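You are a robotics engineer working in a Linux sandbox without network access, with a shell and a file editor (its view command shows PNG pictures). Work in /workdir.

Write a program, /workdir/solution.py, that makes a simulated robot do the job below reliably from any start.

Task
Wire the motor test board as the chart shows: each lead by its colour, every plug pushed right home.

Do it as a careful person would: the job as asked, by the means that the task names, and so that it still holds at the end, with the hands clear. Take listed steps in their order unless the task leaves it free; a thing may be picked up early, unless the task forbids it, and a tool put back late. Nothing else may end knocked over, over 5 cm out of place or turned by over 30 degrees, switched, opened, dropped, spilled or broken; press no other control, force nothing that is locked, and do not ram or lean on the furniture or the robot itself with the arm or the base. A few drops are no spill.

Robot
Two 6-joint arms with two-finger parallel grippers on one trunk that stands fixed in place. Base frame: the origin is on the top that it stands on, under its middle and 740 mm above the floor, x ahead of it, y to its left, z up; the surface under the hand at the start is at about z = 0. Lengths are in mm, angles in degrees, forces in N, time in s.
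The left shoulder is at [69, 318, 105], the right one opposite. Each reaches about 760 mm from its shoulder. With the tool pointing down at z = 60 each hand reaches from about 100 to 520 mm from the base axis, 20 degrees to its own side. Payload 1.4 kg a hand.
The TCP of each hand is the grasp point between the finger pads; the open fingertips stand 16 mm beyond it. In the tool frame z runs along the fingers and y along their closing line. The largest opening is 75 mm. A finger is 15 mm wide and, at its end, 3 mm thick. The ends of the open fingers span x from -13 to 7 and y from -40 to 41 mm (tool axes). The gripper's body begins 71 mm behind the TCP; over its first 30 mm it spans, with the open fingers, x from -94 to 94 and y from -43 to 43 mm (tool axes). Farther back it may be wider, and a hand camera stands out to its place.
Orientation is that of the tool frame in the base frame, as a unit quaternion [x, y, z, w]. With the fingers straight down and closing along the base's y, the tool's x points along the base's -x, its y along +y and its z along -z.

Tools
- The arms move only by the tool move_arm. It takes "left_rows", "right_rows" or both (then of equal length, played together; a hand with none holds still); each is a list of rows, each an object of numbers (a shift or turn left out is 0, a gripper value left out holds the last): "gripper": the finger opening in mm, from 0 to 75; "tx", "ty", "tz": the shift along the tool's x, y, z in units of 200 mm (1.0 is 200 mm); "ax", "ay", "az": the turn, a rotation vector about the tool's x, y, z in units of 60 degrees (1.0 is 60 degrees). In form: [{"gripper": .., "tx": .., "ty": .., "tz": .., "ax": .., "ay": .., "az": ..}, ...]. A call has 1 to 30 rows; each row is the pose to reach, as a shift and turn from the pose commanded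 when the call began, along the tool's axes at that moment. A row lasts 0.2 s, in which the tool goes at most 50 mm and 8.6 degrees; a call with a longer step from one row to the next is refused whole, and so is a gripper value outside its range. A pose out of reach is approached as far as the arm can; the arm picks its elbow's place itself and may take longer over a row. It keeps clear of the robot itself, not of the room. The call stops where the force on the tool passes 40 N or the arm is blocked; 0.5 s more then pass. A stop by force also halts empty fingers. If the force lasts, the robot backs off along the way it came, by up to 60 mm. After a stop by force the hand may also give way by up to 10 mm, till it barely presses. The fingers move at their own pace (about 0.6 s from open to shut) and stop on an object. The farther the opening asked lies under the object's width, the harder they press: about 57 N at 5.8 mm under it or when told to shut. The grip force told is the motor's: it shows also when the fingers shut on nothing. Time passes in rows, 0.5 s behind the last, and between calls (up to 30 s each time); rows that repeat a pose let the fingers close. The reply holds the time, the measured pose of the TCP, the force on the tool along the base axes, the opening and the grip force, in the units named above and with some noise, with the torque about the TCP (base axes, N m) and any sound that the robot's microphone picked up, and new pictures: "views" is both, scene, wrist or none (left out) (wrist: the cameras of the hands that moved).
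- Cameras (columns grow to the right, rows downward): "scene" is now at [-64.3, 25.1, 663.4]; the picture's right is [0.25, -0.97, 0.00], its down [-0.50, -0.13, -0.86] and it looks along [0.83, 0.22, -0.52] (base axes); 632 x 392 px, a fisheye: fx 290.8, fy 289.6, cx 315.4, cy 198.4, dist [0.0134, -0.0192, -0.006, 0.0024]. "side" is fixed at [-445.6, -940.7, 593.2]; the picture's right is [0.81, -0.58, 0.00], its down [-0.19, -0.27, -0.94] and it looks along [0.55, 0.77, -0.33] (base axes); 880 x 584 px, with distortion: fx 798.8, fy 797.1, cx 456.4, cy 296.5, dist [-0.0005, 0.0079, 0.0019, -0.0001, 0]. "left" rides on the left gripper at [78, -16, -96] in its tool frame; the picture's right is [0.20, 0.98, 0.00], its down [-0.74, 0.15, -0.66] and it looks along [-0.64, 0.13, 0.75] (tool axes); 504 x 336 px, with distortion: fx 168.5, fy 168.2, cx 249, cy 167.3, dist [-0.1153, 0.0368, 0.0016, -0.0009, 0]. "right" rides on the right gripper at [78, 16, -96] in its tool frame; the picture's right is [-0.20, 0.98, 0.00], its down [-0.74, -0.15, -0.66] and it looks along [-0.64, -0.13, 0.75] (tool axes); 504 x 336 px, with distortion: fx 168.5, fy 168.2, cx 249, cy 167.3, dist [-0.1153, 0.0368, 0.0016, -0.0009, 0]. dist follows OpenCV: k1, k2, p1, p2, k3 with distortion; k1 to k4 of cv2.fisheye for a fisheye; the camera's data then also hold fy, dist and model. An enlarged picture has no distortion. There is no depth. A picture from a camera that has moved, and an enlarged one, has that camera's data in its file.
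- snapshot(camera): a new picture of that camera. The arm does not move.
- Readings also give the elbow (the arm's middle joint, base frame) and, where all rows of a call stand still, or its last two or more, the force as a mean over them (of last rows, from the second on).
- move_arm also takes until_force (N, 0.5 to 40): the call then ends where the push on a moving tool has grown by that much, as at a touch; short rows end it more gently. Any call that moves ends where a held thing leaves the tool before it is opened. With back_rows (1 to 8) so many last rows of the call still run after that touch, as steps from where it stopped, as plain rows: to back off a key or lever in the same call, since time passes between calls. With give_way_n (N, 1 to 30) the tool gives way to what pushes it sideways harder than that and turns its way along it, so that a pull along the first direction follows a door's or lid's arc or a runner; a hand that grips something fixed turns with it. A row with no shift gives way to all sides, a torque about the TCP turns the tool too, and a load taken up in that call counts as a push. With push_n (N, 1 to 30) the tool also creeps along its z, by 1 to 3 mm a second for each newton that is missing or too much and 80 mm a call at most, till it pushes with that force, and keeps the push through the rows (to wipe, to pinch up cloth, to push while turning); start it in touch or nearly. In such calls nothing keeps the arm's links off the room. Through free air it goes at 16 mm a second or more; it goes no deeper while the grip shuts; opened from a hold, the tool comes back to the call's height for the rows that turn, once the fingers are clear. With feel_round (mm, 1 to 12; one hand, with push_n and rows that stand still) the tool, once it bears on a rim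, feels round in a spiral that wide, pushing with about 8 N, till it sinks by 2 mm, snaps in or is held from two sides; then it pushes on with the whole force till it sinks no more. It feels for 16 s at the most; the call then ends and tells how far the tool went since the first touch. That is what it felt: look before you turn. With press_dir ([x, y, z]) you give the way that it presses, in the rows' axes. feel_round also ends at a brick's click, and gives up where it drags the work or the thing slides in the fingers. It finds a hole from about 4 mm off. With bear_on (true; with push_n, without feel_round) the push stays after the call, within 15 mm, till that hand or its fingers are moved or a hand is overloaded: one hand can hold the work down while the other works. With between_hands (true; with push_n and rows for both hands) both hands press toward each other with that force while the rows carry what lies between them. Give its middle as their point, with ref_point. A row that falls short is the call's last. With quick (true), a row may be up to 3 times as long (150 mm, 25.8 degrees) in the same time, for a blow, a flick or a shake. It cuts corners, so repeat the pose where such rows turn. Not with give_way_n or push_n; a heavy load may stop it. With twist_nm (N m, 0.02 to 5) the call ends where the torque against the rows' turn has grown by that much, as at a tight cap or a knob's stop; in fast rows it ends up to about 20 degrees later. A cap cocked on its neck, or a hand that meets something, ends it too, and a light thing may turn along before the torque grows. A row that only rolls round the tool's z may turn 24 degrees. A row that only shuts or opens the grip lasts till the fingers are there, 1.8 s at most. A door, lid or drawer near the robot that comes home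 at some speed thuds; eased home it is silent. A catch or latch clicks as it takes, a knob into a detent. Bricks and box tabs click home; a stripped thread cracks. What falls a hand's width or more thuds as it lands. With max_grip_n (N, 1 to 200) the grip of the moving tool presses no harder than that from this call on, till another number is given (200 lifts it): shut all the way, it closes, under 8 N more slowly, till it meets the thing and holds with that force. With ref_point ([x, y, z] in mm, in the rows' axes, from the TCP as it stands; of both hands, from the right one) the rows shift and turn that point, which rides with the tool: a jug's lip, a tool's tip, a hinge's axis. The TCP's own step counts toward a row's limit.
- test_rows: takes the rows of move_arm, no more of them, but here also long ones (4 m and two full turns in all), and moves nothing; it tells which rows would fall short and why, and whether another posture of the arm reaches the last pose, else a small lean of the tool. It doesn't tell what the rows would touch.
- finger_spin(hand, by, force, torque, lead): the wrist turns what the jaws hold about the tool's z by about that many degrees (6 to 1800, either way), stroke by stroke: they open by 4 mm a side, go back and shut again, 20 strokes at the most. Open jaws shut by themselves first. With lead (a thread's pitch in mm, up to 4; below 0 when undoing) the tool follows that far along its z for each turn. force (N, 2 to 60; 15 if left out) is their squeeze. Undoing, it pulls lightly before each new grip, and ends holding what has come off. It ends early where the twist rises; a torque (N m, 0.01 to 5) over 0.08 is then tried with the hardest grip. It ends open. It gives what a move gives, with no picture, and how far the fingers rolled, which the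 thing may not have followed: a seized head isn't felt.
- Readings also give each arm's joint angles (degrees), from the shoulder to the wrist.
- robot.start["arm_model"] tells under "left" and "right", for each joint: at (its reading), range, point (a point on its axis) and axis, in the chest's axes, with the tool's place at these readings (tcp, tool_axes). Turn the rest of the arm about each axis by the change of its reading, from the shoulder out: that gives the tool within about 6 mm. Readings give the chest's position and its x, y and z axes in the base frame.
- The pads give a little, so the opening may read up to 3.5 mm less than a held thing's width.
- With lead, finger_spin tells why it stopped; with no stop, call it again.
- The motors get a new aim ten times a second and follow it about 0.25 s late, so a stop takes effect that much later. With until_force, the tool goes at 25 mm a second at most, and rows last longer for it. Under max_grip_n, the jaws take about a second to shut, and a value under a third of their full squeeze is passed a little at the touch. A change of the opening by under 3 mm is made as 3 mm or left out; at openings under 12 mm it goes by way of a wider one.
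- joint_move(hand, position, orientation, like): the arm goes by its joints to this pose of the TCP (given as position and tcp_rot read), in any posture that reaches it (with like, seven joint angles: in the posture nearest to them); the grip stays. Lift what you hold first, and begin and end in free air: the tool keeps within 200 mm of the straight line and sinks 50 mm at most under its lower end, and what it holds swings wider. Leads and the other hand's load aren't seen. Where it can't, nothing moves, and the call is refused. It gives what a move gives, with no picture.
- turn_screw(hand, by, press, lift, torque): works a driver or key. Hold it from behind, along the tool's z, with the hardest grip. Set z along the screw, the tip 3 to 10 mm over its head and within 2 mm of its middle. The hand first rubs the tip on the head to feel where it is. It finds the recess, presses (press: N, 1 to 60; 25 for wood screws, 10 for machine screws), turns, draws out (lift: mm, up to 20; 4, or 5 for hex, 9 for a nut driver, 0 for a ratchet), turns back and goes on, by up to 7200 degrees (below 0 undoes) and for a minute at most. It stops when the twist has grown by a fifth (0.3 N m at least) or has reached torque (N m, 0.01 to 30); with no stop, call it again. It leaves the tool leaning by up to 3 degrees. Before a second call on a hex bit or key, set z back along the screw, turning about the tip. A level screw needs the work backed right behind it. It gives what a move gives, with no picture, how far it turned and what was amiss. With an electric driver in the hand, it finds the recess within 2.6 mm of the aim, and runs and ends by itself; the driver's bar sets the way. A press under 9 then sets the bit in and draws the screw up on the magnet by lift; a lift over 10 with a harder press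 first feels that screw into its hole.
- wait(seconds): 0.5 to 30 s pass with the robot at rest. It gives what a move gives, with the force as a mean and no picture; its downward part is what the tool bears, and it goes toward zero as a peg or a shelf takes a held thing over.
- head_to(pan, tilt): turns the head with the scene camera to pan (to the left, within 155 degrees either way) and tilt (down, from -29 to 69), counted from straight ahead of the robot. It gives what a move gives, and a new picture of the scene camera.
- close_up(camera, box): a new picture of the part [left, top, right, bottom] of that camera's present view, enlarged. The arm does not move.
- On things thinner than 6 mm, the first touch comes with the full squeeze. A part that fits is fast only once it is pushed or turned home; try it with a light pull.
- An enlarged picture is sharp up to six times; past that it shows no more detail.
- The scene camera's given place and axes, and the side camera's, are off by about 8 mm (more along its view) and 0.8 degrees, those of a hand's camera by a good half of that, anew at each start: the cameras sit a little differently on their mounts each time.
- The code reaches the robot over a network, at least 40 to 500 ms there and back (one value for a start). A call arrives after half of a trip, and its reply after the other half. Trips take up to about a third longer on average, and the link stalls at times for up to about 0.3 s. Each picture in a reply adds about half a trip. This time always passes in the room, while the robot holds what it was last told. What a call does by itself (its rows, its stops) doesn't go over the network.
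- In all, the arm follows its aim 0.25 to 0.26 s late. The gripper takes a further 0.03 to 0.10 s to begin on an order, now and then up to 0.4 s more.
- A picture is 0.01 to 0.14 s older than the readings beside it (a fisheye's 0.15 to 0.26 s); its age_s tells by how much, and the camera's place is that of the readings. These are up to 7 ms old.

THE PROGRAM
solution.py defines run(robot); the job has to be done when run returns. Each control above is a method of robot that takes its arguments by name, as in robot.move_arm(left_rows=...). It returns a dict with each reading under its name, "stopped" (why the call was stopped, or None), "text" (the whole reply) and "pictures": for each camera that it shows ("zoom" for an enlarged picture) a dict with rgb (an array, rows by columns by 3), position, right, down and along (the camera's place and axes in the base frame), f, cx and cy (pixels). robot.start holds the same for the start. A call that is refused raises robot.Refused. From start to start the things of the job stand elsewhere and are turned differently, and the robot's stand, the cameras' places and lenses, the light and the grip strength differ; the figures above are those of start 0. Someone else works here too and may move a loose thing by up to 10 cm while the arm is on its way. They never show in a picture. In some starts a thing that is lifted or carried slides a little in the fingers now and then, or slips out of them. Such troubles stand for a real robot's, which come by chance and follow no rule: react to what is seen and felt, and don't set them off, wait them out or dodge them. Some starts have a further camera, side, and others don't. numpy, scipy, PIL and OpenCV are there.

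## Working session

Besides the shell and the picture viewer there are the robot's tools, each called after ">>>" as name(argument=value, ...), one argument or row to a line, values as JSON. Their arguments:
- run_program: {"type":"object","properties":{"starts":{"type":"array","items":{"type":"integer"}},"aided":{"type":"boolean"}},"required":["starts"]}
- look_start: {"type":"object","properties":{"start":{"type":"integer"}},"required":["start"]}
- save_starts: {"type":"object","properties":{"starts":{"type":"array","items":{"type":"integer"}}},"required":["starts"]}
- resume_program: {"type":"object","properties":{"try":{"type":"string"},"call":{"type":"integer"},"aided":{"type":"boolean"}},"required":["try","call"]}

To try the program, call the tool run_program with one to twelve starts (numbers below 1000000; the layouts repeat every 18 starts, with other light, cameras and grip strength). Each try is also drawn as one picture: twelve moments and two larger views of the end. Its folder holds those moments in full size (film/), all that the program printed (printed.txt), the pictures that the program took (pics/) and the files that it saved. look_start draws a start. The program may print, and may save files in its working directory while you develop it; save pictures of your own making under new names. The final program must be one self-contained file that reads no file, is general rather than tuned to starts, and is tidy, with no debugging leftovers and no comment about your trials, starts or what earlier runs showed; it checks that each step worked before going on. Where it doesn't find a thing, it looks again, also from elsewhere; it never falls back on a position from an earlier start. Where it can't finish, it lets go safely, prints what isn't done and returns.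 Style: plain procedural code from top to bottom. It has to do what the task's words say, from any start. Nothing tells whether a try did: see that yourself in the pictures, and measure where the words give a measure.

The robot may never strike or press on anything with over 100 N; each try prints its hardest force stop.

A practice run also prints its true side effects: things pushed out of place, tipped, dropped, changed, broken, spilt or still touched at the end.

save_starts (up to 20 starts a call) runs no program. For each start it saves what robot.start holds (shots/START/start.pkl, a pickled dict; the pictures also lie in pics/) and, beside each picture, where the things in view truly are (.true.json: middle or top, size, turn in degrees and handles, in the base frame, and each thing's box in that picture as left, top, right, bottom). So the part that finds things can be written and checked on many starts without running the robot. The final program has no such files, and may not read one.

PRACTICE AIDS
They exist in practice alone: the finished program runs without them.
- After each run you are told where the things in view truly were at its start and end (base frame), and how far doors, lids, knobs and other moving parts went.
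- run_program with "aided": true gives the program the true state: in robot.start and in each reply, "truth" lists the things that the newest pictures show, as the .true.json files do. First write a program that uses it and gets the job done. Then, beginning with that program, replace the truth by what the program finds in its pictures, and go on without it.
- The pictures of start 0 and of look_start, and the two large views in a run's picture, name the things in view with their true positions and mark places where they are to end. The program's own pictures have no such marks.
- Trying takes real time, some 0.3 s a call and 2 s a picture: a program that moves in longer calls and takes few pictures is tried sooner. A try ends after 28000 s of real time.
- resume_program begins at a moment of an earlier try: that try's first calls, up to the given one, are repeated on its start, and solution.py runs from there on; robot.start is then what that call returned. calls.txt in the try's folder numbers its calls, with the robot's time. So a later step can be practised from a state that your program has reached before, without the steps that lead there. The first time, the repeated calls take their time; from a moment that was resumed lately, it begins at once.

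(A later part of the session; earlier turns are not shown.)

```bash
cd /workdir && sed -n 300,600p src/p5_job.py
```

```text
    if job["snapped"] < len(job["seated"]):
        raise Trouble("a plug has popped out on the way")
    track_board(job)
    for swings in range(4):
        held, views = see_held(job, hand, colour, expected)
        azimuth = way_in(job, hand, held, target) if held_angle(held) < HELD_ANGLE + 12 + 3 * swings else None
        if azimuth is not None:
            return held, views, azimuth
        wall = find_wall(job, hand, held, near)
        if wall is None or swings == 3 or held_angle(held) < HELD_ANGLE + 4 or not swings_safely(held):
            break
        swing(job, hand, held, wall, 2.5 * swings)
        expected = held_at(hinge(held), HELD_ANGLE + 4)
    raise Trouble("the plug cannot be stood up")


# ---------------------------------------------------------------- plugging in

def pin_end(plug):
    return plug[0] + PIN_END * plug[1]


def upright_pose(held, azimuth, place):
    """The tool's pose that holds the plug upright with the end of its pin at a place."""
    rotation = tool_rotation(azimuth, held_angle(held))
    return place - rotation @ pin_end(held), rotation


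def ways_in(job, hand, held, name):
    """The azimuths at which a hand has room to set its plug into a socket, the handiest first."""
    socket = socket_place(job["board"], name)
    outward = np.clip(heading(socket - ARM_BASE[hand]), -60, 60)
    job = dict(job, seated=set(job["seated"]) - {name})
    for azimuth in outward + np.array([0, 20, -20, 40, -40, 50, -50, 65, -65, 80, -80, 95, -95]):
        if can_stand(job, hand, upright_pose(held, azimuth, socket - 9 * UP), 26):
            yield azimuth


def way_in(job, hand, held, name):
    """An azimuth at which the robot will push a held plug into a socket firmly enough, or None."""
    for force, azimuth in itertools.product((20, 16, 12), ways_in(job, hand, held, name)):
        home = motor_angles(job, hand, upright_pose(held, azimuth, socket_place(job["board"], name) - 9 * UP))
        if would_obey(job, hand, pushing(hand, home, pin_end(held), -force * UP)):
            return azimuth
    return None


def takers(job, name):
    """The hands that can push a plug into a socket, rather those with reach to spare that do not keep failing."""
    for angles in ((12, 28), (18, 28), (25,)):
        hands = [hand for hand in HANDS
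                 if all(list(ways_in(job, hand, held_at(PAD, angle), name)) for angle in angles)]
        if hands:
            break
    hands = [hand for hand in hands if job["failed pushes"].count((hand, name)) < 2] or hands
    return sorted(hands, key=lambda hand: reach_of(hand, socket_place(job["board"], name)))


def sunk(job, hand, held):
    """How far the pin's end is below the sockets' tops."""
    return TOP - tool_point(true_pose(job, hand), pin_end(held))[2]


def touch_and_look(job, hand, held, colour, views, socket, azimuth, side):
    """Rest the pin beside a socket; returns the held plug and the socket's place as they show there."""
    for offset in (10.5 * side, -10.5 * side):
        beside = socket + 2 * direction(azimuth) + offset * direction(azimuth + 90)
        travel(job, hand, upright_pose(held, azimuth, beside + 12 * UP))
        come_down(job, hand, pin_end(held), beside, 2, 7)
        relax(job, hand)
        close = look_at_held(job, hand, held)
        plug, _ = fit_held([close, *views], colour, held, 2, 3)
        pose = true_pose(job, hand)
        ray = unit(pin_end(plug) - close["place"])
        depth_error = sunk(job, hand, plug) / (pose[1] @ ray)[2]
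        if -9.5 < depth_error < 15 and firmly_held(job, hand, plug, 15.3):
            seen, clearness = socket_near(out_of_frame(close, pose), socket)
            return (plug[0] + depth_error * ray, plug[1]), seen if clearness > 0.3 else socket
    raise Trouble("the pin does not come to rest beside its socket")


def draw_out(job, hand, held):
    """Pull ever harder on a held plug that stands in a socket, and lift it; returns whether it came out."""
    joints, before = read_joints(job, hand), job["snapped"]
    position, rotation = true_pose(job, hand)
    for force in (7, 11, 14, 17, 20, 24):
        drive(job, hand, [pushing(hand, joints, pin_end(held), force * UP)], step=10)
        if job["snapped"] < before or sunk(job, hand, held) < -8:
            slide(job, hand, (position + 40 * UP, rotation), 15)
            return True
    return False


def push(job, hand, held, home, most):
    """Push down on a held plug that is home at these motor angles, with as much of a force as the robot allows."""
    with contextlib.suppress(Trouble):
        for aim in (pushing(hand, home, pin_end(held), -force * UP) for force in range(most, 0, -2)):
            if would_obey(job, hand, aim):
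                drive(job, hand, [aim], step=10 if most > 5 else 15)
                return


def push_home(job, hand, held, azimuth, place):
    """Push down ever harder on a pin that rests at a place, and again once it snaps in; returns whether it is home."""
    before = job["snapped"]
    home = motor_angles(job, hand, upright_pose(held, azimuth, place - 9 * UP))
    for force in (8, 17, 22, 26, 29):
        push(job, hand, held, home, force)
        if job["snapped"] > before or sunk(job, hand, held) < 3:
            break
    if job["snapped"] > before:
        if force > 20:  # easing off frees a pin that has gone in askew
            push(job, hand, held, home, 3)
        push(job, hand, held, home, min(max(force, 22), 26))
    push(job, hand, held, home, 3)
    relax(job, hand)
    # Under the hardest pushes a plug slides in the fingers, so that it seems deeper than it is.
    if job["snapped"] > before and sunk(job, hand, held) < job["home depth"] + 0.8 * (force > 22):
        job["home depth"] -= 0.3
        if draw_out(job, hand, held):
            raise Trouble("the plug snapped in but did not go right home")
    return job["snapped"] > before


def plug_in(job, hand, held, colour, views, name, azimuth):
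    """Set the pin on a socket, and around it if it does not drop in there, and push the plug home."""
    around, drift = level_grid((-4, -4), (4.1, 4.1), 0.5, 0).reshape(-1, 3), np.zeros(3)
    for side, earlier in ((1, views), (-1, []), (1, [])):
        plug, socket = touch_and_look(job, hand, held, colour, earlier, socket_place(job["board"], name), azimuth,
                                      side * (np.sign(azimuth) or 1))
        chances = np.exp(-length(around) ** 2 / 5)
        leans = itertools.cycle(np.sign(HELD_ANGLE + 2 - held_angle(plug)) * np.array([9, -18, 9]))
        for _ in range(5):
            aim = socket + around[((length(around[:, None] - around) < 1.6) @ chances).argmax()]
            slide(job, hand, upright_pose(plug, azimuth, aim - drift + 7 * UP), 12)
            come_down(job, hand, pin_end(plug), aim - drift, 0.7, 8)
            landed = at_height(tool_point(true_pose(job, hand), pin_end(plug)), TOP)
            if sunk(job, hand, plug) > 0.5 and push_home(job, hand, plug, azimuth, landed):
                return
            off = length(socket + around - landed)
            if sunk(job, hand, plug) > 1.5:  # the pin has found the socket but stands askew in it
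                way = turn([0, next(leans), 0]) @ plug[1]
                plug, chances = (pin_end(plug) - PIN_END * way, way), np.exp(-off ** 2 / 3)
            else:
                chances *= ramp(off, 0.5, 2) + 0.1
                drift = np.clip(drift + 0.5 * at_height(landed - aim, 0), -3, 3)
    job["failed pushes"].append((hand, name))
    raise Trouble(f"the plug does not go into socket {name}")


def grip_seated(job, hand, name, choice=0):
    """Close a hand on the plug in a socket, coming by one of its ways in; returns the plug in the tool's frame."""
    azimuths = list(ways_in(job, hand, held_at(PAD, 25), name))
    if not azimuths:
        raise Trouble(f"socket {name} is out of reach")
    azimuth, held = azimuths[choice % len(azimuths)], held_at(PAD - [2, 0, 5], 25)
    position, rotation = pose = upright_pose(held, azimuth, socket_place(job["board"], name) - 8.5 * UP)
    travel(job, hand, (position + 14 * UP - 28 * direction(azimuth), rotation), ABOVE_LEADS, grip=30)
    slide(job, hand, (position + 8 * UP, rotation), 10)
    come_down(job, hand, PAD, tool_point(pose, PAD), 1.3, 0)
    set_grip(job, hand, 0)
    if not holds_plug(job, hand):
        let_go(job, hand)
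        raise Trouble(f"the fingers did not close on the plug in socket {name}")
    return held


def pull_out(job, hand, name):
    """Take a plug out of its socket again; returns the plug in the tool's frame."""
    job["held"] = grip_seated(job, hand, name)
    if not draw_out(job, hand, job["held"]):
        let_go(job, hand)
        raise Trouble(f"the plug does not come out of socket {name}")
    del job["seated"][name]
    job["failed pushes"].clear()
    return job["held"]


def press_again(job, hand, name, choice):
    """Take hold of the plug in a socket and push it down firmly."""
    held = grip_seated(job, hand, name, choice)
    home = read_joints(job, hand)
    for force in (14, 26, 3):
        push(job, hand, held, home, force)
    let_go(job, hand)


# ---------------------------------------------------------------- laying plugs down

def flat_room(job, plug, step=1):
    """How much empty ground, level within a step, lies all round a plug, up to 50 mm."""
    radii = np.arange(5, 55, 5)
    points = plug[0] + radii[:, None, None] * at_height(circle(16), 0)
    level = np.abs(ground(job, points) + BODY_RADIUS - plug[0][2]) < step
    return 5 * np.cumprod((level & (room_around(job, points + 30 * UP) > 14)).all(1)).sum()


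def lying_at(job, place, azimuth):
    return at_height(place, ground(job, place) + BODY_RADIUS), direction(azimuth)


def handiness(job, hand, plug):
    """A quick guess at the cost of a hand's grasp on a plug that comes to lie about like this."""
    for tilt in (-25, -15, -5, 5):
        poses = [backed_off(grasp_pose(job, plug, tilt, 0, twist), 45) for twist in (-12, 12)]
        if all(slack(job, hand, pose) > 4 for pose in poses) and clear(job, hand, grasp_pose(job, plug, tilt), 22, 25):
            return tilt + 25
    return 200


def resting_places(job, colour):
    """The ways for a lead's loose plug to lie, each with a cost for how much that strains the cable."""
    tethers = [socket_place(job["board"], name) for name in filled_sockets(job, colour)]
    if not tethers:
        beside = [(x, y, 0) for x in range(-100, 101, 50) for y in (-232, 232, -270, 270, -320, 320)]
        return [(lying_at(job, place, azimuth), 0)
                for place in from_board(job["board"], beside + [(-190, 0, 0)]) for azimuth in range(0, 360, 30)]
    shapes = [(distance, 0) for distance in range(135, 196, 15)] + [(145, bend) for bend in (45, -45, 85, -85)]
    spots = [(lying_at(job, tethers[0] + distance * direction(azimuth), azimuth + bend),
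              abs(bend) + 0.3 * abs(distance - 165)) for distance, bend in shapes for azimuth in range(0, 360, 8)]
    return [(spot, strain) for spot, strain in spots
            if spot[0][0] > 130 and spot[0][2] < TOP and flat_room(job, spot) >= 20]


def hanging_pose(job, hand, place, height):
    """A pose of the tool at that height from which the lead's other plug hangs over a place."""
    outward = at_height(place - ARM_BASE[hand], 0)
    reach = max(length(outward) - HANG_OUT, NEAREST)
    rotation = tool_rotation(heading(outward), 30 + 28 * ramp(reach, 390, 540))
    position = at_height(ARM_BASE[hand], 0) + reach * unit(outward)
    return true_pose(job, hand, raised(job, hand, (position, rotation), height))


def trail(job, hand, colour, socket, next_hands):
    """The direction from a socket in which a lead's loose plug is easy to take, wherever it comes to rest."""
    def cost(azimuth):
        spots = [lying_at(job, socket + distance * direction(azimuth), azimuth) for distance in (120, 150, 180, 215)]
        outward = (spots[-1][0] - ARM_BASE[hand])[:2]
        landing = ARM_BASE[hand][:2] + max(length(outward), NEAREST + HANG_OUT) * unit(outward)
        cramped = (length(outward) < NEAREST + 15) + 2 * (landing[0] < 0 or length(landing) < 115)
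        awkward = min(sum(handiness(job, each, spot) for spot in spots[:3]) for each in next_hands or HANDS)
        roomy = sum((spot[0][2] < TOP) * np.sqrt(flat_room(job, spot, 13)) for spot in spots)
        tangled = sum(among_leads(job, colour, spot[0]) for spot in spots)
        near_heap = sum(heap_height(job, spot[0] + at_height(70 * circle(16), 0)).any() for spot in spots)
        tried = sum(length(spots[1][0] - place) < 50 for place in job["trails"].get(colour, []))
        doubled_back = max(-direction(azimuth) @ unit(at_height(socket - ARM_BASE[hand], 0)), 0)
        return 300 * cramped + awkward - 20 * roomy + 150 * tangled + 35 * near_heap + 250 * tried + 200 * doubled_back

    return direction(min(range(0, 360, 6), key=cost))


def lay_other_plug(job, hand, colour, sockets):
    """Lift the whole lead, set its hanging plug down and trail it toward the first socket."""
    socket = socket_place(job["board"], sockets[0])
    way = trail(job, hand, colour, socket, takers(job, sockets[1]))
    job["trails"].setdefault(colour, []).append(socket + 150 * way)
    job["last seen"][colour] = [socket + 150 * way]
    travel(job, hand, hanging_pose(job, hand, socket + 225 * way, CARRY_HEIGHT), CARRY_HEIGHT, HANG_DOWN)
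    if not holds_plug(job, hand):
        raise Trouble("the plug has slipped out of the fingers")
    move(job, hand, [hanging_pose(job, hand, socket + distance * way, HANG_DOWN - down)
                     for distance, down in ((225, -50), (225, 0), (195, 35), (155, 75), (110, 110))], step=22)


def put_down(job, hand, held, colour, taker):
    """Lay the held plug down where the taker can get a good grasp on it, and not as it has lain before."""
    def cost(spot, strain):
        tried = sum(other == colour and length(spot[0] - middle) < 40 and spot[1] @ way > 0.8
                    for other, (middle, way) in job["put down"])
        return (handiness(job, taker, spot) - 2 * flat_room(job, spot) + 150 * among_leads(job, colour, spot[0])
                + 0.05 * length(spot[0] - here) + 45 * tried + strain)

    forward, here = np.sign(held[1][0]), true_pose(job, hand)[0]
    tilt = np.clip(held_angle(held) - 90 * forward, -25, 35)
    for spot, _ in sorted(resting_places(job, colour), key=lambda place: cost(*place)):
        for lean in (0, 12, -12, 24):
            position, rotation = grasp_pose(job, spot, tilt + lean, 0, 90 - 90 * forward)
            lowest = tool_point((position, rotation), pin_end(held))[2]
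            pose = (position + max(3, spot[0][2] - lowest) * UP, rotation)
            if can_stand(job, hand, pose, 26):
                travel(job, hand, pose)
                let_go(job, hand)
                job["last seen"][colour] = [spot[0]]
                job["put down"].append((colour, spot))
                return
    raise Trouble("there is nowhere to put the plug down")
```

```bash
cd /workdir; cat m3.py m7.py
```

```text
def hook(name,after=None,before=None):
    f=globals()[name]
    def g(*a,**k):
        if before: before(*a,**k)
        r=f(*a,**k)
        if after: after(r,*a,**k)
        return r
    globals()[name]=g
def B(job,p): return to_board(job['board'],p).round().astype(int)
def f1(x): return round(float(x),1)
_print=print
def log(*a): _print(f"[{D['n']} t{D['job']['reply']['clock']:.0f} r{time.time()-D['t0']:.0f}]",*a,file=D['f'],flush=True)
class Enough(BaseException): pass
def print(*a):
    log('!!',*a);D['troubles']=D.get('troubles',0)+1
    if 'Traceback' in str(a) or 'File' in str(a): _print(*a)
def tr(job): return [(B(job,t['centre']).tolist(),t.get('tilt')) for t in true_plugs(D['c'])]
def begin(job,c):
    D.update(c=c);call(job,'wait',seconds=.5);save(job,f"job{D['n']}");log('==',c,empty_sockets(job,c),job['tries'])
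    if D.get('troubles',0)>=TROUBLES or time.time()-D['t0']>SECONDS: raise Enough
hook('solve_calibration',lambda r,job,s,t:log('cal',round(r,2),job['board'],list(t),[len(v) for v in s.values()]))
hook('next_plug',before=begin)
hook('track_board',lambda r,job:(D['b'] is job['board'] or log('  board moved',job['board']-D['b']),rec('board',job,r[0])),lambda job:D.update(b=job['board']))
hook('pull_out',lambda r,job,h,n:log(' pulled',h,n,*D['steps']),lambda *a:D.update(steps=[]))
hook('set_grip',lambda r,job,h,o,force=200:o==0 and force==200 and traceback.extract_stack()[-4].name in('pick','grip_seated') and log('  shut',opening(job,h),tool_point(true_pose(job,h),PAD)-D['aim']))
hook('free_hand',before=lambda job,c:log('  free',opening(job,job['busy']),*D.get('steps',[])))
hook('find_plugs',lambda r,job,v,c,near,rad:(rec('hand' if rad<100 else 'head',job,v,near=near,radius=rad,colour=c),log('  see',rad,[(B(job,p[0]).tolist(),round(heading(p[1])),round(float(q),2)) for p,q in r[:3]])))
def stereo(r,job,vs,c,near,rad):
    rec('hand',job,vs[1],near=near,radius=rad,colour=c,other=dict(vs[0],rgb=np.uint8(np.clip(vs[0]['rgb']+.5,0,255))))
    log('  ste',rad,[(B(job,p[0]).tolist(),round(heading(p[1])),round(np.degrees(np.arccos(-p[1][2]))),round(float(q),2)) for p,q in r[:3]],'T',[t for t in tr(job) if length(t[0]-B(job,near))<rad+20])
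hook('triangulate_plugs',stereo)
def hang(r,job,h,pose,height=None,hanging=0,**k):
    if hanging and HANG: rec('end',job,look_from_head(job,true_pose(job,h)[0]-100*UP,170))
HANG=0
hook('travel',hang)
hook('pick',lambda r,job,h,c,p,*a:log(' picked',h,hinge(r),round(held_angle(r)),opening(job,h)))
hook('put_down',lambda r,job,*a:log(' put down',B(job,job['last seen'][D['c']][0])))
hook('lay_other_plug',lambda r,job,*a:log(' laid',B(job,job['last seen'][D['c']][0])))
hook('look_at_held',lambda r,job,h,held:rec('held',job,r,hand=h,colour=D['c'],held=held))
hook('fit_held',lambda r,v,c,held,*a:log('  held',hinge(r[0]),f1(held_angle(r[0])),'exp',f1(held_angle(held)),round(float(r[1]),2),opening(D['job'],D['job']['busy']),tr(D['job'])))
def step(r,job,h,p):
    held,w=D['sw'];q=tool_point(true_pose(job,h),hinge(held))-w[0];D['steps'].append(f"{q@w[1]-PIN_RADIUS:.0f},{q[2]:.0f},{(job['command'][h]-read_joints(job,h))[3]:.1f},{opening(job,h)}")
hook('press_on',lambda *a:'swing' in [f.name for f in traceback.extract_stack()] and step(*a))
hook("swing",lambda r,job,h,held,w,b:log('  swung at',B(job,w[0]),round(heading(w[1])),*D['steps']),lambda job,h,held,w,b:D.update(sw=(held,w),steps=[]))
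hook('socket_near',lambda r,v,g:D.update(sq=r[1]))
hook('touch_and_look',lambda r,job,h,held,c,v,s,az,side:log('  touch az',round(az),'hinge',hinge(r[0]),'socket off',(r[1]-s)[:2],round(D['sq'],2)))
hook('come_down',lambda r,job,h,p,t,tol,b:D.update(aim=t) or tol<1 and log('  down',tool_point(true_pose(job,h),p)-t))
hook('pushing',lambda r,h,j,p,f:D['steps'].append(f"{TOP-tool_point(true_pose(D['job'],h),p)[2]:.1f}/{D['job']['reply'][h+'_ft_force'][2]:.0f}"))
hook('anchor',before=lambda job,h:log('  anchor',h,job['command'][h]-read_joints(job,h)))
hook('plan_grasp',lambda r,job,h,p,like=None:like and r[1] and log('  plan',h,round(r[0]),r[2],read_joints(job,h).round()))
hook('push_home',lambda r,job,h,held,az,s:log('  push',r,tool_point(true_pose(job,h),pin_end(held))-s,job['snapped'],*D['steps']),lambda *a:D.update(steps=[]))
hook('draw_from_heap',lambda r,job,c,p:r and log('  drawn from heap'))
hook('note_heaps',lambda r,job,v:rec('end',job,v))
def zt(job):
    return {n:(int(t['centre'][2]),t.get('tilt')) for n,c in job['seated'].items() for t in D['truth'] if t['name']==c+' plug' and length((np.array(t['centre'])-socket_place(job['board'],n))[:2])<22 and (t['centre'][2]!=44 or (t.get('tilt') or 0)>2)}
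hook('press_again',lambda r,job,h,n,k:log('  pressed',*D['steps']),lambda job,h,n,k:(D.update(steps=[],c=job['seated'][n]),call(job,'wait',seconds=.5),save(job,f"job{D['n']}"),log('PRESS',h,n,k,zt(job))))
def before_shut(job,h,o,force=200):
    if o==0 and force==200 and traceback.extract_stack()[-3].name in('pick','grip_seated'):
        rec('end',job,look_from_hand(job,h,ball(tool_point(true_pose(job,h),PAD),30)),shut=traceback.extract_stack()[-3].name)
hook('set_grip',before=before_shut)
def main(job):
    D['job']=job;D['f']=open('log.txt','w')
    try:
        if not job['wiring']: prepare(job)
        if 'looks' not in job: job['chart']=(job['board'],job['chart'][0]);[park(job,h) for h in HANDS];remember_board(job)
        for k in range(2):
            for c in ORDER or lead_order(job): wire(job,c)
            press_all(job)
            inspect(job)
    except Enough: pass
    if holds_lead(job,job['busy']): let_go(job,job['busy'])
    inspect(job)
    rec('end',job,look_from_head(job,from_board(job['board'],[20,0,40]),230))
    _print(len(job['seated']),'seated',D.get('troubles',0),'troubles',round(time.time()-D['t0']),'s')
ORDER=None;TROUBLES=4;SECONDS=1200
TROUBLES=16;SECONDS=2700
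```

```bash
cd /workdir && cat src/p3_cam.py
```

```text
# ---------------------------------------------------------------- cameras

def as_view(picture):
    """A picture with its pinhole model: place, axes (as columns) and lens matrix."""
    return {"rgb": picture["rgb"], "place": np.array(picture["position"], float),
            "axes": np.array([picture["right"], picture["down"], picture["along"]], float).T,
            "lens": np.array([[picture["f"], 0, picture["cx"]],
                              [0, picture.get("fy", picture["f"]), picture["cy"]], [0, 0, 1.0]])}


def to_pixel(view, points):
    seen = (np.asarray(points, float) - view["place"]) @ (view["axes"] @ view["lens"].T)
    return seen[..., :2] / np.maximum(seen[..., 2:], 1e-3)


def sight(view, pixels):
    return unit(at_height(pixels, 1) @ np.linalg.inv(view["axes"] @ view["lens"].T))


def on_level(view, pixels, z):
    rays = sight(view, pixels)
    return view["place"] + rays * (z - view["place"][2]) / np.minimum(rays[..., 2:], -1e-3)


def in_picture(view, points, border=0):
    pixels = to_pixel(view, points)
    return ((pixels >= border) & (pixels < np.array(view["rgb"].shape[1::-1]) - border)).all(-1)


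def sample(image, pixels):
    """Interpolated image values at any array of pixels."""
    count = pixels.size // 2
    grid = np.zeros((count // 1024 + 1, 1024, 2), np.float32)
    grid.reshape(-1, 2)[:count] = np.clip(pixels.reshape(-1, 2), -9, 9999)
    values = cv2.remap(image, grid, None, cv2.INTER_LINEAR, borderMode=cv2.BORDER_REPLICATE)
    return values.reshape(grid.size // 2, -1)[:count].reshape(pixels.shape[:-1] + image.shape[2:])


def level_grid(low, high, step, z):
    xs, ys = np.arange(low[0], high[0], step), np.arange(low[1], high[1], step)
    return at_height(np.stack(np.meshgrid(xs, ys, indexing="ij"), -1), z)


def remounted(view, error):
    """The view of a camera that sits off its given place by a shift and a turn in its own axes."""
    return dict(view, place=view["place"] + view["axes"] @ error[:3], axes=view["axes"] @ turn(error[3:]))


def in_frame(view, pose):
    return dict(view, place=(view["place"] - pose[0]) @ pose[1], axes=pose[1].T @ view["axes"])


def out_of_frame(view, pose):
    return dict(view, place=pose[0] + pose[1] @ view["place"], axes=pose[1] @ view["axes"])


def close_up(job, camera, rays):
    """An enlarged picture that takes in the rays (in the camera's axes)."""
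    whole = job["whole"][camera]
    size = np.array(whole["rgb"].shape[1::-1], float)
    rays = unit(rays)
    rays[:, 2] = np.maximum(rays[:, 2], 0.4)
    lens = (np.zeros(3), np.zeros(3), as_view(whole)["lens"], np.array(whole["dist"], float))
    project = cv2.fisheye.projectPoints if whole.get("model") == "fisheye" else cv2.projectPoints
    pixels = project(rays[None], *lens)[0].reshape(-1, 2)
    shape = np.ones(2) if camera == "scene" else size / size[0]
    half = shape * np.clip((np.ptp(pixels, axis=0) / shape).max(), size[0] / 6, (size / shape).min()) / 2
    middle = np.clip((pixels.min(0) + pixels.max(0)) / 2, half, size - half)
    box = np.round(np.r_[middle - half, middle + half]).astype(int).tolist()
    view = as_view(call(job, "close_up", camera=camera, box=box)["pictures"]["zoom"])
    view["rgb"] = (view["rgb"] * job["balance"][camera]).astype(np.float32)
    return remounted(view, job["mount"][camera])


def ball(middle, radius):
    return middle + radius * np.vstack([np.eye(3), -np.eye(3)])


def look_from_head(job, target, radius):
    """Turn the head to a place and take an enlarged picture of its surroundings."""
    way = target - job["eye"]
    tilt = np.degrees(np.arctan2(-way[2], length(way[:2])))
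    reply = call(job, "head_to", pan=float(heading(way)), tilt=float(min(tilt, 68)))
    whole = remounted(as_view(reply["pictures"]["scene"]), job["mount"]["scene"])
    middle = (target - whole["place"]) @ whole["axes"]
    return close_up(job, "scene", ball(middle, radius))


def hand_camera(job, hand, pose):
    """The hand's camera, without a new picture, if the tool stood at a pose."""
    return out_of_frame(remounted(job["camera"][hand], job["mount"][hand]), pose)


def look_from_hand(job, hand, points):
    """An enlarged picture from a hand's camera that takes in the points."""
    pose = true_pose(job, hand)
    camera = hand_camera(job, hand, pose)
    view = close_up(job, hand, (points - camera["place"]) @ camera["axes"])
    return dict(view, place=camera["place"], axes=camera["axes"])


# ---------------------------------------------------------------- sockets

def find_discs(view, low, high):
    """Places at the sockets' height that look like a small disc on a plain ground."""
    step = 0.8
    grid = level_grid(low, high, step, TOP)
    image = cv2.GaussianBlur(sample(np.log(view["rgb"] + 12), to_pixel(view, grid)), (0, 0), 0.5)

    def shifted(way):
        return cv2.warpAffine(image, np.c_[np.eye(2), -way / step], image.shape[1::-1])

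    def gap(first, second):
        return cv2.transform(cv2.absdiff(first, second), np.ones((1, 3)) / 3)

    contrast, uneven, last = np.inf, 0, shifted(5 * circle(12)[-1])
    for way in circle(12):
        outside = shifted(5 * way)
        contrast = np.minimum(contrast, np.maximum(gap(outside, shifted(1.8 * way)), gap(outside, shifted(2.9 * way))))
        uneven, last = uneven + gap(outside, last) / 12, outside
    score = (contrast - uneven) * in_picture(view, grid, 4)
    peaks = (score == ndimage.maximum_filter(score, 11)) & (score > 0.04)
    return grid[peaks][np.argsort(-score[peaks])[:40]]


def disc_middle(view, guess):
    """The middle of a socket's rim near a guess, or None if no such rim shows."""
    image = cv2.GaussianBlur(view["rgb"], (0, 0), 0.6)
    ways, radii = at_height(circle(32), 0), np.arange(1.5, 5.6, 0.1)
    middle = guess
    for _ in range(3):
        rings = sample(image, to_pixel(view, middle + radii[:, None, None] * ways))
        gap = np.abs(rings - np.median(rings[-8:], 0)).mean(-1)
        rim = radii[::-1][np.argmax(gap[::-1] > 0.35 * gap[:-10].max(0), 0)]
        fit = least_squares(lambda c: rim - c[2] - ways[:, :2] @ c[:2], [0, 0, np.median(rim)],
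                            loss="cauchy", f_scale=0.15)
        middle = middle + at_height(fit.x, 0)
    return middle if 2.8 < fit.x[2] < 4.7 and np.mean(np.abs(fit.fun) < 0.3) > 0.7 else None


def socket_near(view, guess):
    """The middle of a socket, even a half hidden one, near a guess in a close picture; and how clear it is."""
    image = cv2.GaussianBlur(np.log(view["rgb"] + 15), (0, 0), 0.9)
    ways = at_height(circle(24), 0)

    def score(shifts):
        rings = at_height(shifts, 0)[:, None, None] + np.array([2.8, 3.6, 4.4])[:, None, None] * ways
        hole, rim, block = np.moveaxis(sample(image, to_pixel(view, guess + rings)), 1, 0)
        steps = np.array([length(hole - rim), length(rim - block)])
        return np.sqrt((steps / (steps + 0.4)).prod(0)).mean(1) - 0.001 * length(shifts) ** 2

    grid = level_grid((-9, -9), (9, 9), 0.3, 0).reshape(-1, 3)[:, :2]
    shift, clearness = best_of(score, grid[score(grid).argmax()], [0.15, 0.15], 3, 50)
    return guess + at_height(shift, 0), clearness


def match_pattern(discs, near=None):
    """How many discs the socket pattern explains at best, the board's pose then, and where it puts the sockets."""
    seen, model = discs[:, :2] @ [1, 1j], PATTERN @ [1, 1j]
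    i, j = np.nonzero(~np.eye(len(seen), dtype=bool))
    best = (0, None, None)
    for a, b in itertools.combinations(range(len(model)), 2):
        spin = (seen[i] - seen[j]) / (model[a] - model[b])
        shift = seen[i] - spin * model[a]
        likely = (np.abs(np.abs(spin) - 1) < 0.15) & (np.abs(np.angle(spin, deg=True)) < 60)
        if near is not None:
            likely &= (np.abs(shift - near[:2] @ [1, 1j]) < 60) & (np.abs(np.angle(spin, deg=True) - near[2]) < 14)
        if likely.any():
            spin, shift = spin[likely], shift[likely]
            placed = spin[:, None] * model + shift[:, None]
            fits = np.maximum(0, 1 - (np.abs(placed[..., None] - seen).min(2) / 5) ** 2).sum(1)
            k = fits.argmax()
            if fits[k] > best[0]:
                best = (fits[k], np.array([shift[k].real, shift[k].imag, np.angle(spin[k], deg=True)]),
                        at_height(np.c_[placed[k].real, placed[k].imag], TOP))
    return best


def find_sockets(view, near):
    """The pixel of each socket that a roughly known camera shows of a roughly known board."""
    pixels = to_pixel(view, find_discs(view, near[:2] - [170, 210], near[:2] + [220, 210]))
    trials = []
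    for pitch, roll in itertools.product((0, -4, 4), repeat=2):
        leaning = dict(view, axes=turn([roll, pitch, 0]) @ view["axes"])
        middle = at_height(near, TOP)
        leaning["place"] = view["place"] + middle - on_level(leaning, to_pixel(view, middle), TOP)
        trials.append((*match_pattern(on_level(leaning, pixels, TOP), near), leaning))
    fit, _, places, leaning = max(trials, key=lambda trial: trial[0])
    found, discs = {}, on_level(leaning, pixels, TOP)
    for name, place in zip(SOCKETS, places if fit > 4.5 else []):
        misses = length(discs - place)
        middle = disc_middle(leaning, discs[misses.argmin()]) if misses.min() < 7 else None
        if middle is not None:
            found[name] = to_pixel(leaning, middle)
    return found


def find_board(job):
    """Set the board's rough pose from the head's pictures."""
    for target in ([350, 80, 0], [350, 350, 0], [350, -250, 0], [550, 80, 0]):
        target = np.array(target, float)
        view = look_from_head(job, target, 380)
        fit, board, _ = match_pattern(find_discs(view, target - [260, 400, 0], target + [260, 400, 0]))
        if fit > 7:
            job["board"] = board
            job["balance"]["scene"] *= white_balance([(view, find_sockets(view, board), None)])
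            return
    raise Trouble("the board is not in sight")


# ---------------------------------------------------------------- calibration

def fingertips(gap):
    """The points of the fingertips, in the tool's frame, that stand out most in its camera's picture."""
    return np.array([[6.3, side * (gap / 2 + 1.7), 15.5] for side in (-1, 1)])


def tip_pixels(view, gap):
    """Where the two dark, narrow fingertips end in a picture."""
    light = cv2.GaussianBlur(np.log(view["rgb"][..., 1] + 15), (0, 0), 0.7)
    across, ahead = np.meshgrid(np.arange(-22, 22, 0.1), np.arange(-22, 22, 0.1))
    places, patches, scores = [], [], []
    for tip in fingertips(gap):
        forward = unit(np.cross([0, 1, 0], tip - view["place"]))
        places.append(tip + across[..., None] * [0, 1, 0] + ahead[..., None] * forward * np.sign(forward[2]))
        patches.append(sample(light, to_pixel(view, places[-1])))
        inside, outside = ([np.roll(patches[-1], (-on, -aside), (0, 1)) for aside, on in probes] for probes in (
            ((0, -8), (0, -20), (0, -35)), ((0, 10), (-25, 5), (25, 5), (-42, -15), (42, -15))))
        scores.append(np.sort(outside, 0)[:2].mean(0) - np.max(inside, 0))
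    # A camera that sits off its place shifts both tips alike.
    both = sum(ndimage.maximum_filter(score, 31) for score in scores) * (np.hypot(across, ahead) < 18)
    common = np.hypot(across - across.flat[both.argmax()], ahead - ahead.flat[both.argmax()]) < 3
    pixels = []
    for place, patch, score in zip(places, patches, scores):
        row, column = np.unravel_index((score * common).argmax(), score.shape)
        row += np.diff(patch[row - 12:row + 13, column]).argmax() - 12
        steps = np.diff(patch[row - 6, column - 32:column + 33])
        pixels.append(to_pixel(view, place[row, column + (steps[:32].argmin() + steps[32:].argmax() - 31) // 2]))
    return np.array(pixels)


def find_fingertips(job, hand):
    """Show the fingers against the bright driver block: (view in the tool's frame, opening, pixels of the tips)."""
    middle = from_board(job["board"], [17, 0, TOP])
    azimuth, views = heading(middle - ARM_BASE[hand]), []
    poses = [(middle + 36 * UP - (12 + tilt) * direction(azimuth), tool_rotation(azimuth, tilt))
             for tilt in (0, 10, 20, 30, 38)]
    position, rotation = next((pose for pose in poses if slack(job, hand, pose) > 4), poses[-1])
    travel(job, hand, (position + 15 * UP, rotation), 100, grip=50)
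    for aside in (-7, 7):
        slide(job, hand, (position + aside * direction(azimuth + 60), rotation))
        pose = true_pose(job, hand)
        views.append(in_frame(look_from_hand(job, hand, pose[0] + fingertips(105) @ pose[1].T), pose))
    view = dict(views[0], rgb=np.maximum(views[0]["rgb"], views[1]["rgb"]))
    return view, opening(job, hand), tip_pixels(view, opening(job, hand))


def calibration_poses(job, hand, count):
    """Poses with a good view of the sockets, as unlike each other as can be."""
    sockets = from_board(job["board"], at_height(PATTERN, TOP))
    poses = []
    for aside, least in ((0, 8), (50, 8), (100, 7), (150, 7)):
        target = from_board(job["board"], [35, -MIRROR[hand] * aside, 0])
        for azimuth, tilt, z, back in itertools.product(range(-150, 151, 15), (0, 15, 30, 42), (110, 170),
                                                        (20, 70, 120, 170)):
            pose = (target + z * UP - back * direction(azimuth), tool_rotation(azimuth, tilt))
            rays = unit(sockets - hand_camera(job, hand, pose)["place"])
            x, y, z = (rays @ pose[1]).T
            seen = (rays[:, 2] < -0.5) & (x < 0) & (-x < 0.65 * z) & (np.abs(y) < z)
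            if seen.sum() >= least and slack(job, hand, pose) > 3 and clear(job, hand, pose, 75, 25):
                poses.append(pose)
        if len(poses) >= 4 * count:
            break
    if not poses:
        return []
    angles = np.array([joints_of(hand, pose) for pose in poses]) * [1, 1, 1, 1, 1.5, 0.6]
    chosen = [int(length(angles - angles.mean(0)).argmax())]
    while len(chosen) < min(count, len(poses)):
        chosen.append(int(length(angles[:, None] - angles[chosen]).min(1).argmax()))
    return [poses[k] for k in sorted(chosen, key=lambda k: angles[k, 5])]


def white_balance(sightings):
    """Channel gains that give the driver block its known green around its sockets."""
    colours = [np.median(sample(view["rgb"], to_pixel(view, on_level(view, found[name], TOP)
                                                      + at_height(7 * circle(16), 0))), 0)
               for view, found, _ in sightings for name in found if name in ("1", "2", "3", "4", "POWER")]
    gains = DRIVER_GREEN / np.median(unit(colours), 0)
    return gains / gains.mean()


def solve_calibration(job, sightings, tips):
    """Fit the board's pose, the cameras' mounts and the joints' offsets to all that was seen."""
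    spread = np.r_[30, 30, 4, [8] * 3, [0.7] * 3, ([4] * 3 + [0.45] * 3) * 2,
                   [0.5, 0.8, 1.2, 2.5, 2.5, 2.5] * 2, [10, 10, 5] * 2]
    rough = job["board"]

    def misfit(guess):
        values = guess * spread
        job["board"] = rough + values[:3]
        job["mount"] = dict(zip(("scene",) + HANDS, values[3:21].reshape(3, 6)))
        job["offset"] = dict(zip(HANDS, values[21:33].reshape(2, 6)))
        job["shift"] = dict(zip(HANDS, values[33:].reshape(2, 3)))
        errors = [guess]
        for camera, seen in sightings.items():
            for view, found, joints in seen:
                if camera == "scene":
                    model = remounted(view, job["mount"][camera])
                else:
                    model = dict(hand_camera(job, camera, true_pose(job, camera, joints)), lens=view["lens"])
                places = from_board(job["board"], at_height([SOCKETS[name] for name in found], TOP))
                angles = (to_pixel(model, places) - list(found.values())) / view["lens"][0, 0]
                errors.append(angles.ravel() / (0.0005 if camera == "scene" else 0.004))
        for hand, (view, gap, pixels) in tips.items():
            angles = (to_pixel(remounted(view, job["mount"][hand]), fingertips(gap)) - pixels) / view["lens"][0, 0]
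            errors.append(angles.ravel() / 0.001)
        return np.concatenate(errors)

    fit = least_squares(misfit, np.zeros(len(spread)), loss="soft_l1", f_scale=2.5)
    return np.sqrt(np.mean(misfit(fit.x) ** 2))


def calibrate(job):
    """Look at the sockets with every camera and learn how the readings differ from the truth."""
    view = look_from_head(job, from_board(job["board"], [20, 0, TOP]), 190)
    sightings = {"scene": [(view, find_sockets(view, job["board"]), None)]}
    tips = {}
    for hand in HANDS:
        sightings[hand] = []
        for pose in calibration_poses(job, hand, 6):
            travel(job, hand, pose, grip=75)
            settle(job, hand)
            view = look_from_hand(job, hand, from_board(job["board"], at_height(PATTERN * 1.15, TOP)))
            found = find_sockets(view, job["board"])
            if len(found) >= 5:
                sightings[hand].append((view, found, read_joints(job, hand)))
        if len(sightings[hand]) < 2:
            raise Trouble(f"the {hand} hand's camera does not show the sockets")
        job["balance"][hand] *= white_balance(sightings[hand])
        tips[hand] = find_fingertips(job, hand)
        park(job, hand)
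    if solve_calibration(job, sightings, tips) > 1.5:
        solve_calibration(job, sightings, {})
        raise Trouble("the cameras do not agree on where the board is")
```

```bash
cd /workdir && grep -n "^def " src/p4_see.py && sed -n '/^def remember_board/,/^# ------/p' src/p4_see.py
```

```text
3:def hue_saturation_value(rgb):
7:def four_corners(points):
14:def colour_name(rgb, paper):
21:def read_chart(job, view):
47:def find_chart(job):
59:def table_edge(view, azimuth, nearest):
72:def note_heaps(job, view):
81:def heap_height(job, points):
85:def ground(job, points):
92:def outside_boxes(frame, boxes, points):
99:def room_around(job, points):
112:def gripper_points(hand, gap):
123:def clear(job, hand, pose, gap, margin):
134:def find_heaps(job):
144:def survey(job):
153:def raised(job, hand, pose, height, reach=None):
169:def travel_height(job, start, end):
179:def on_tether(job, route):
189:def travel(job, hand, pose, height=None, hanging=0, **options):
212:def park(job, hand, stance=STANCES[0]):
221:def tint(view, colour, near):
248:def outline_score(view, image, middles, ways, edge):
275:def in_sight(job, view, points):
294:def best_of(score, start, spread, rounds=9, count=200):
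306:def lying_plugs(job, parameters):
315:def fit_lying_plug(job, view, image, start, edges):
330:def doubt(job, plug, colour):
336:def distinct_plugs(fits, least):
345:def find_plugs(job, view, colour, near, radius):
368:def stereo_score(views, images, middles, ways, edge):
374:def fit_plug_in_space(views, images, plug):
392:def triangulate_plugs(job, views, colour, near, radius):
424:def look_closely(job, hand, colour, pose, near, radius):
440:def look_at_board(job):
447:def remember_board(job):
457:def above_socket(job, view, image, name):
461:def track_board(job):
479:def inspect(job):
def remember_board(job):
    """Note what the board looks like, point by point, and what shows where plugs will stand."""
    view, image = look_at_board(job)
    points = level_grid((PLATE[0] - 9, PLATE[2] - 9), (PLATE[1] + 9, PLATE[3] + 9), 4, 0).reshape(-1, 3)
    points += np.random.default_rng(0).uniform(-2, 2, points.shape)
    points[:, 2] = ground(job, from_board(job["board"], points))
    job["looks"] = points, sample(image, to_pixel(view, from_board(job["board"], points)))
    job["empty looks"] = {name: above_socket(job, view, image, name) for name in SOCKETS}


def above_socket(job, view, image, name):
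    return sample(image, to_pixel(view, socket_place(job["board"], name) + np.arange(0, 24, 1.5)[:, None] * UP))


def track_board(job):
    """Follow the board if it has been shifted; returns the head's view and image of it."""
    view, image = look_at_board(job)
    board = job["board"]
    for every, spread, rounds, count in ((13, [60, 60, 10], 11, 200), (1, [1.5, 1.5, 0.5], 6, 50)):
        points, colours = (each[::every] for each in job["looks"])

        def likeness(boards):
            seen = sample(image, to_pixel(view, np.array([from_board(each, points) for each in boards])))
            return 1 - ramp(length(seen - colours), 0, 0.25).mean(1)

        board, _ = best_of(likeness, board, spread, rounds, count)
    before, after = likeness([job["board"], board])
    if after > max(before + 0.01, 0.3) and length((board - job["board"]) * [1, 1, 2]) > 1.5:
        job["board"] = board
    return view, image


def inspect(job):
    """With the hands out of the way, see where the board is and, if a plug was heard to pop out, which one."""
    def change(name):
        contrast = length(looks[name] - job["empty looks"][name]).mean() + 0.1
        return (length(looks[name] - earlier[name]).mean() if name in earlier else 0.1) / contrast

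    for hand in HANDS:
        park(job, hand)
    view, image = track_board(job)
    earlier = job["seated looks"]
    looks = job["seated looks"] = {name: above_socket(job, view, image, name) for name in job["seated"]}
    for name in sorted(looks, key=change)[max(job["snapped"], 0):]:
        colour = job["seated"].pop(name)
        job["last seen"][colour] = [socket_place(job["board"], name)]
        print(f"{colour} lead: the plug has come out of socket {name}")
    job["snapped"] = len(job["seated"])
```

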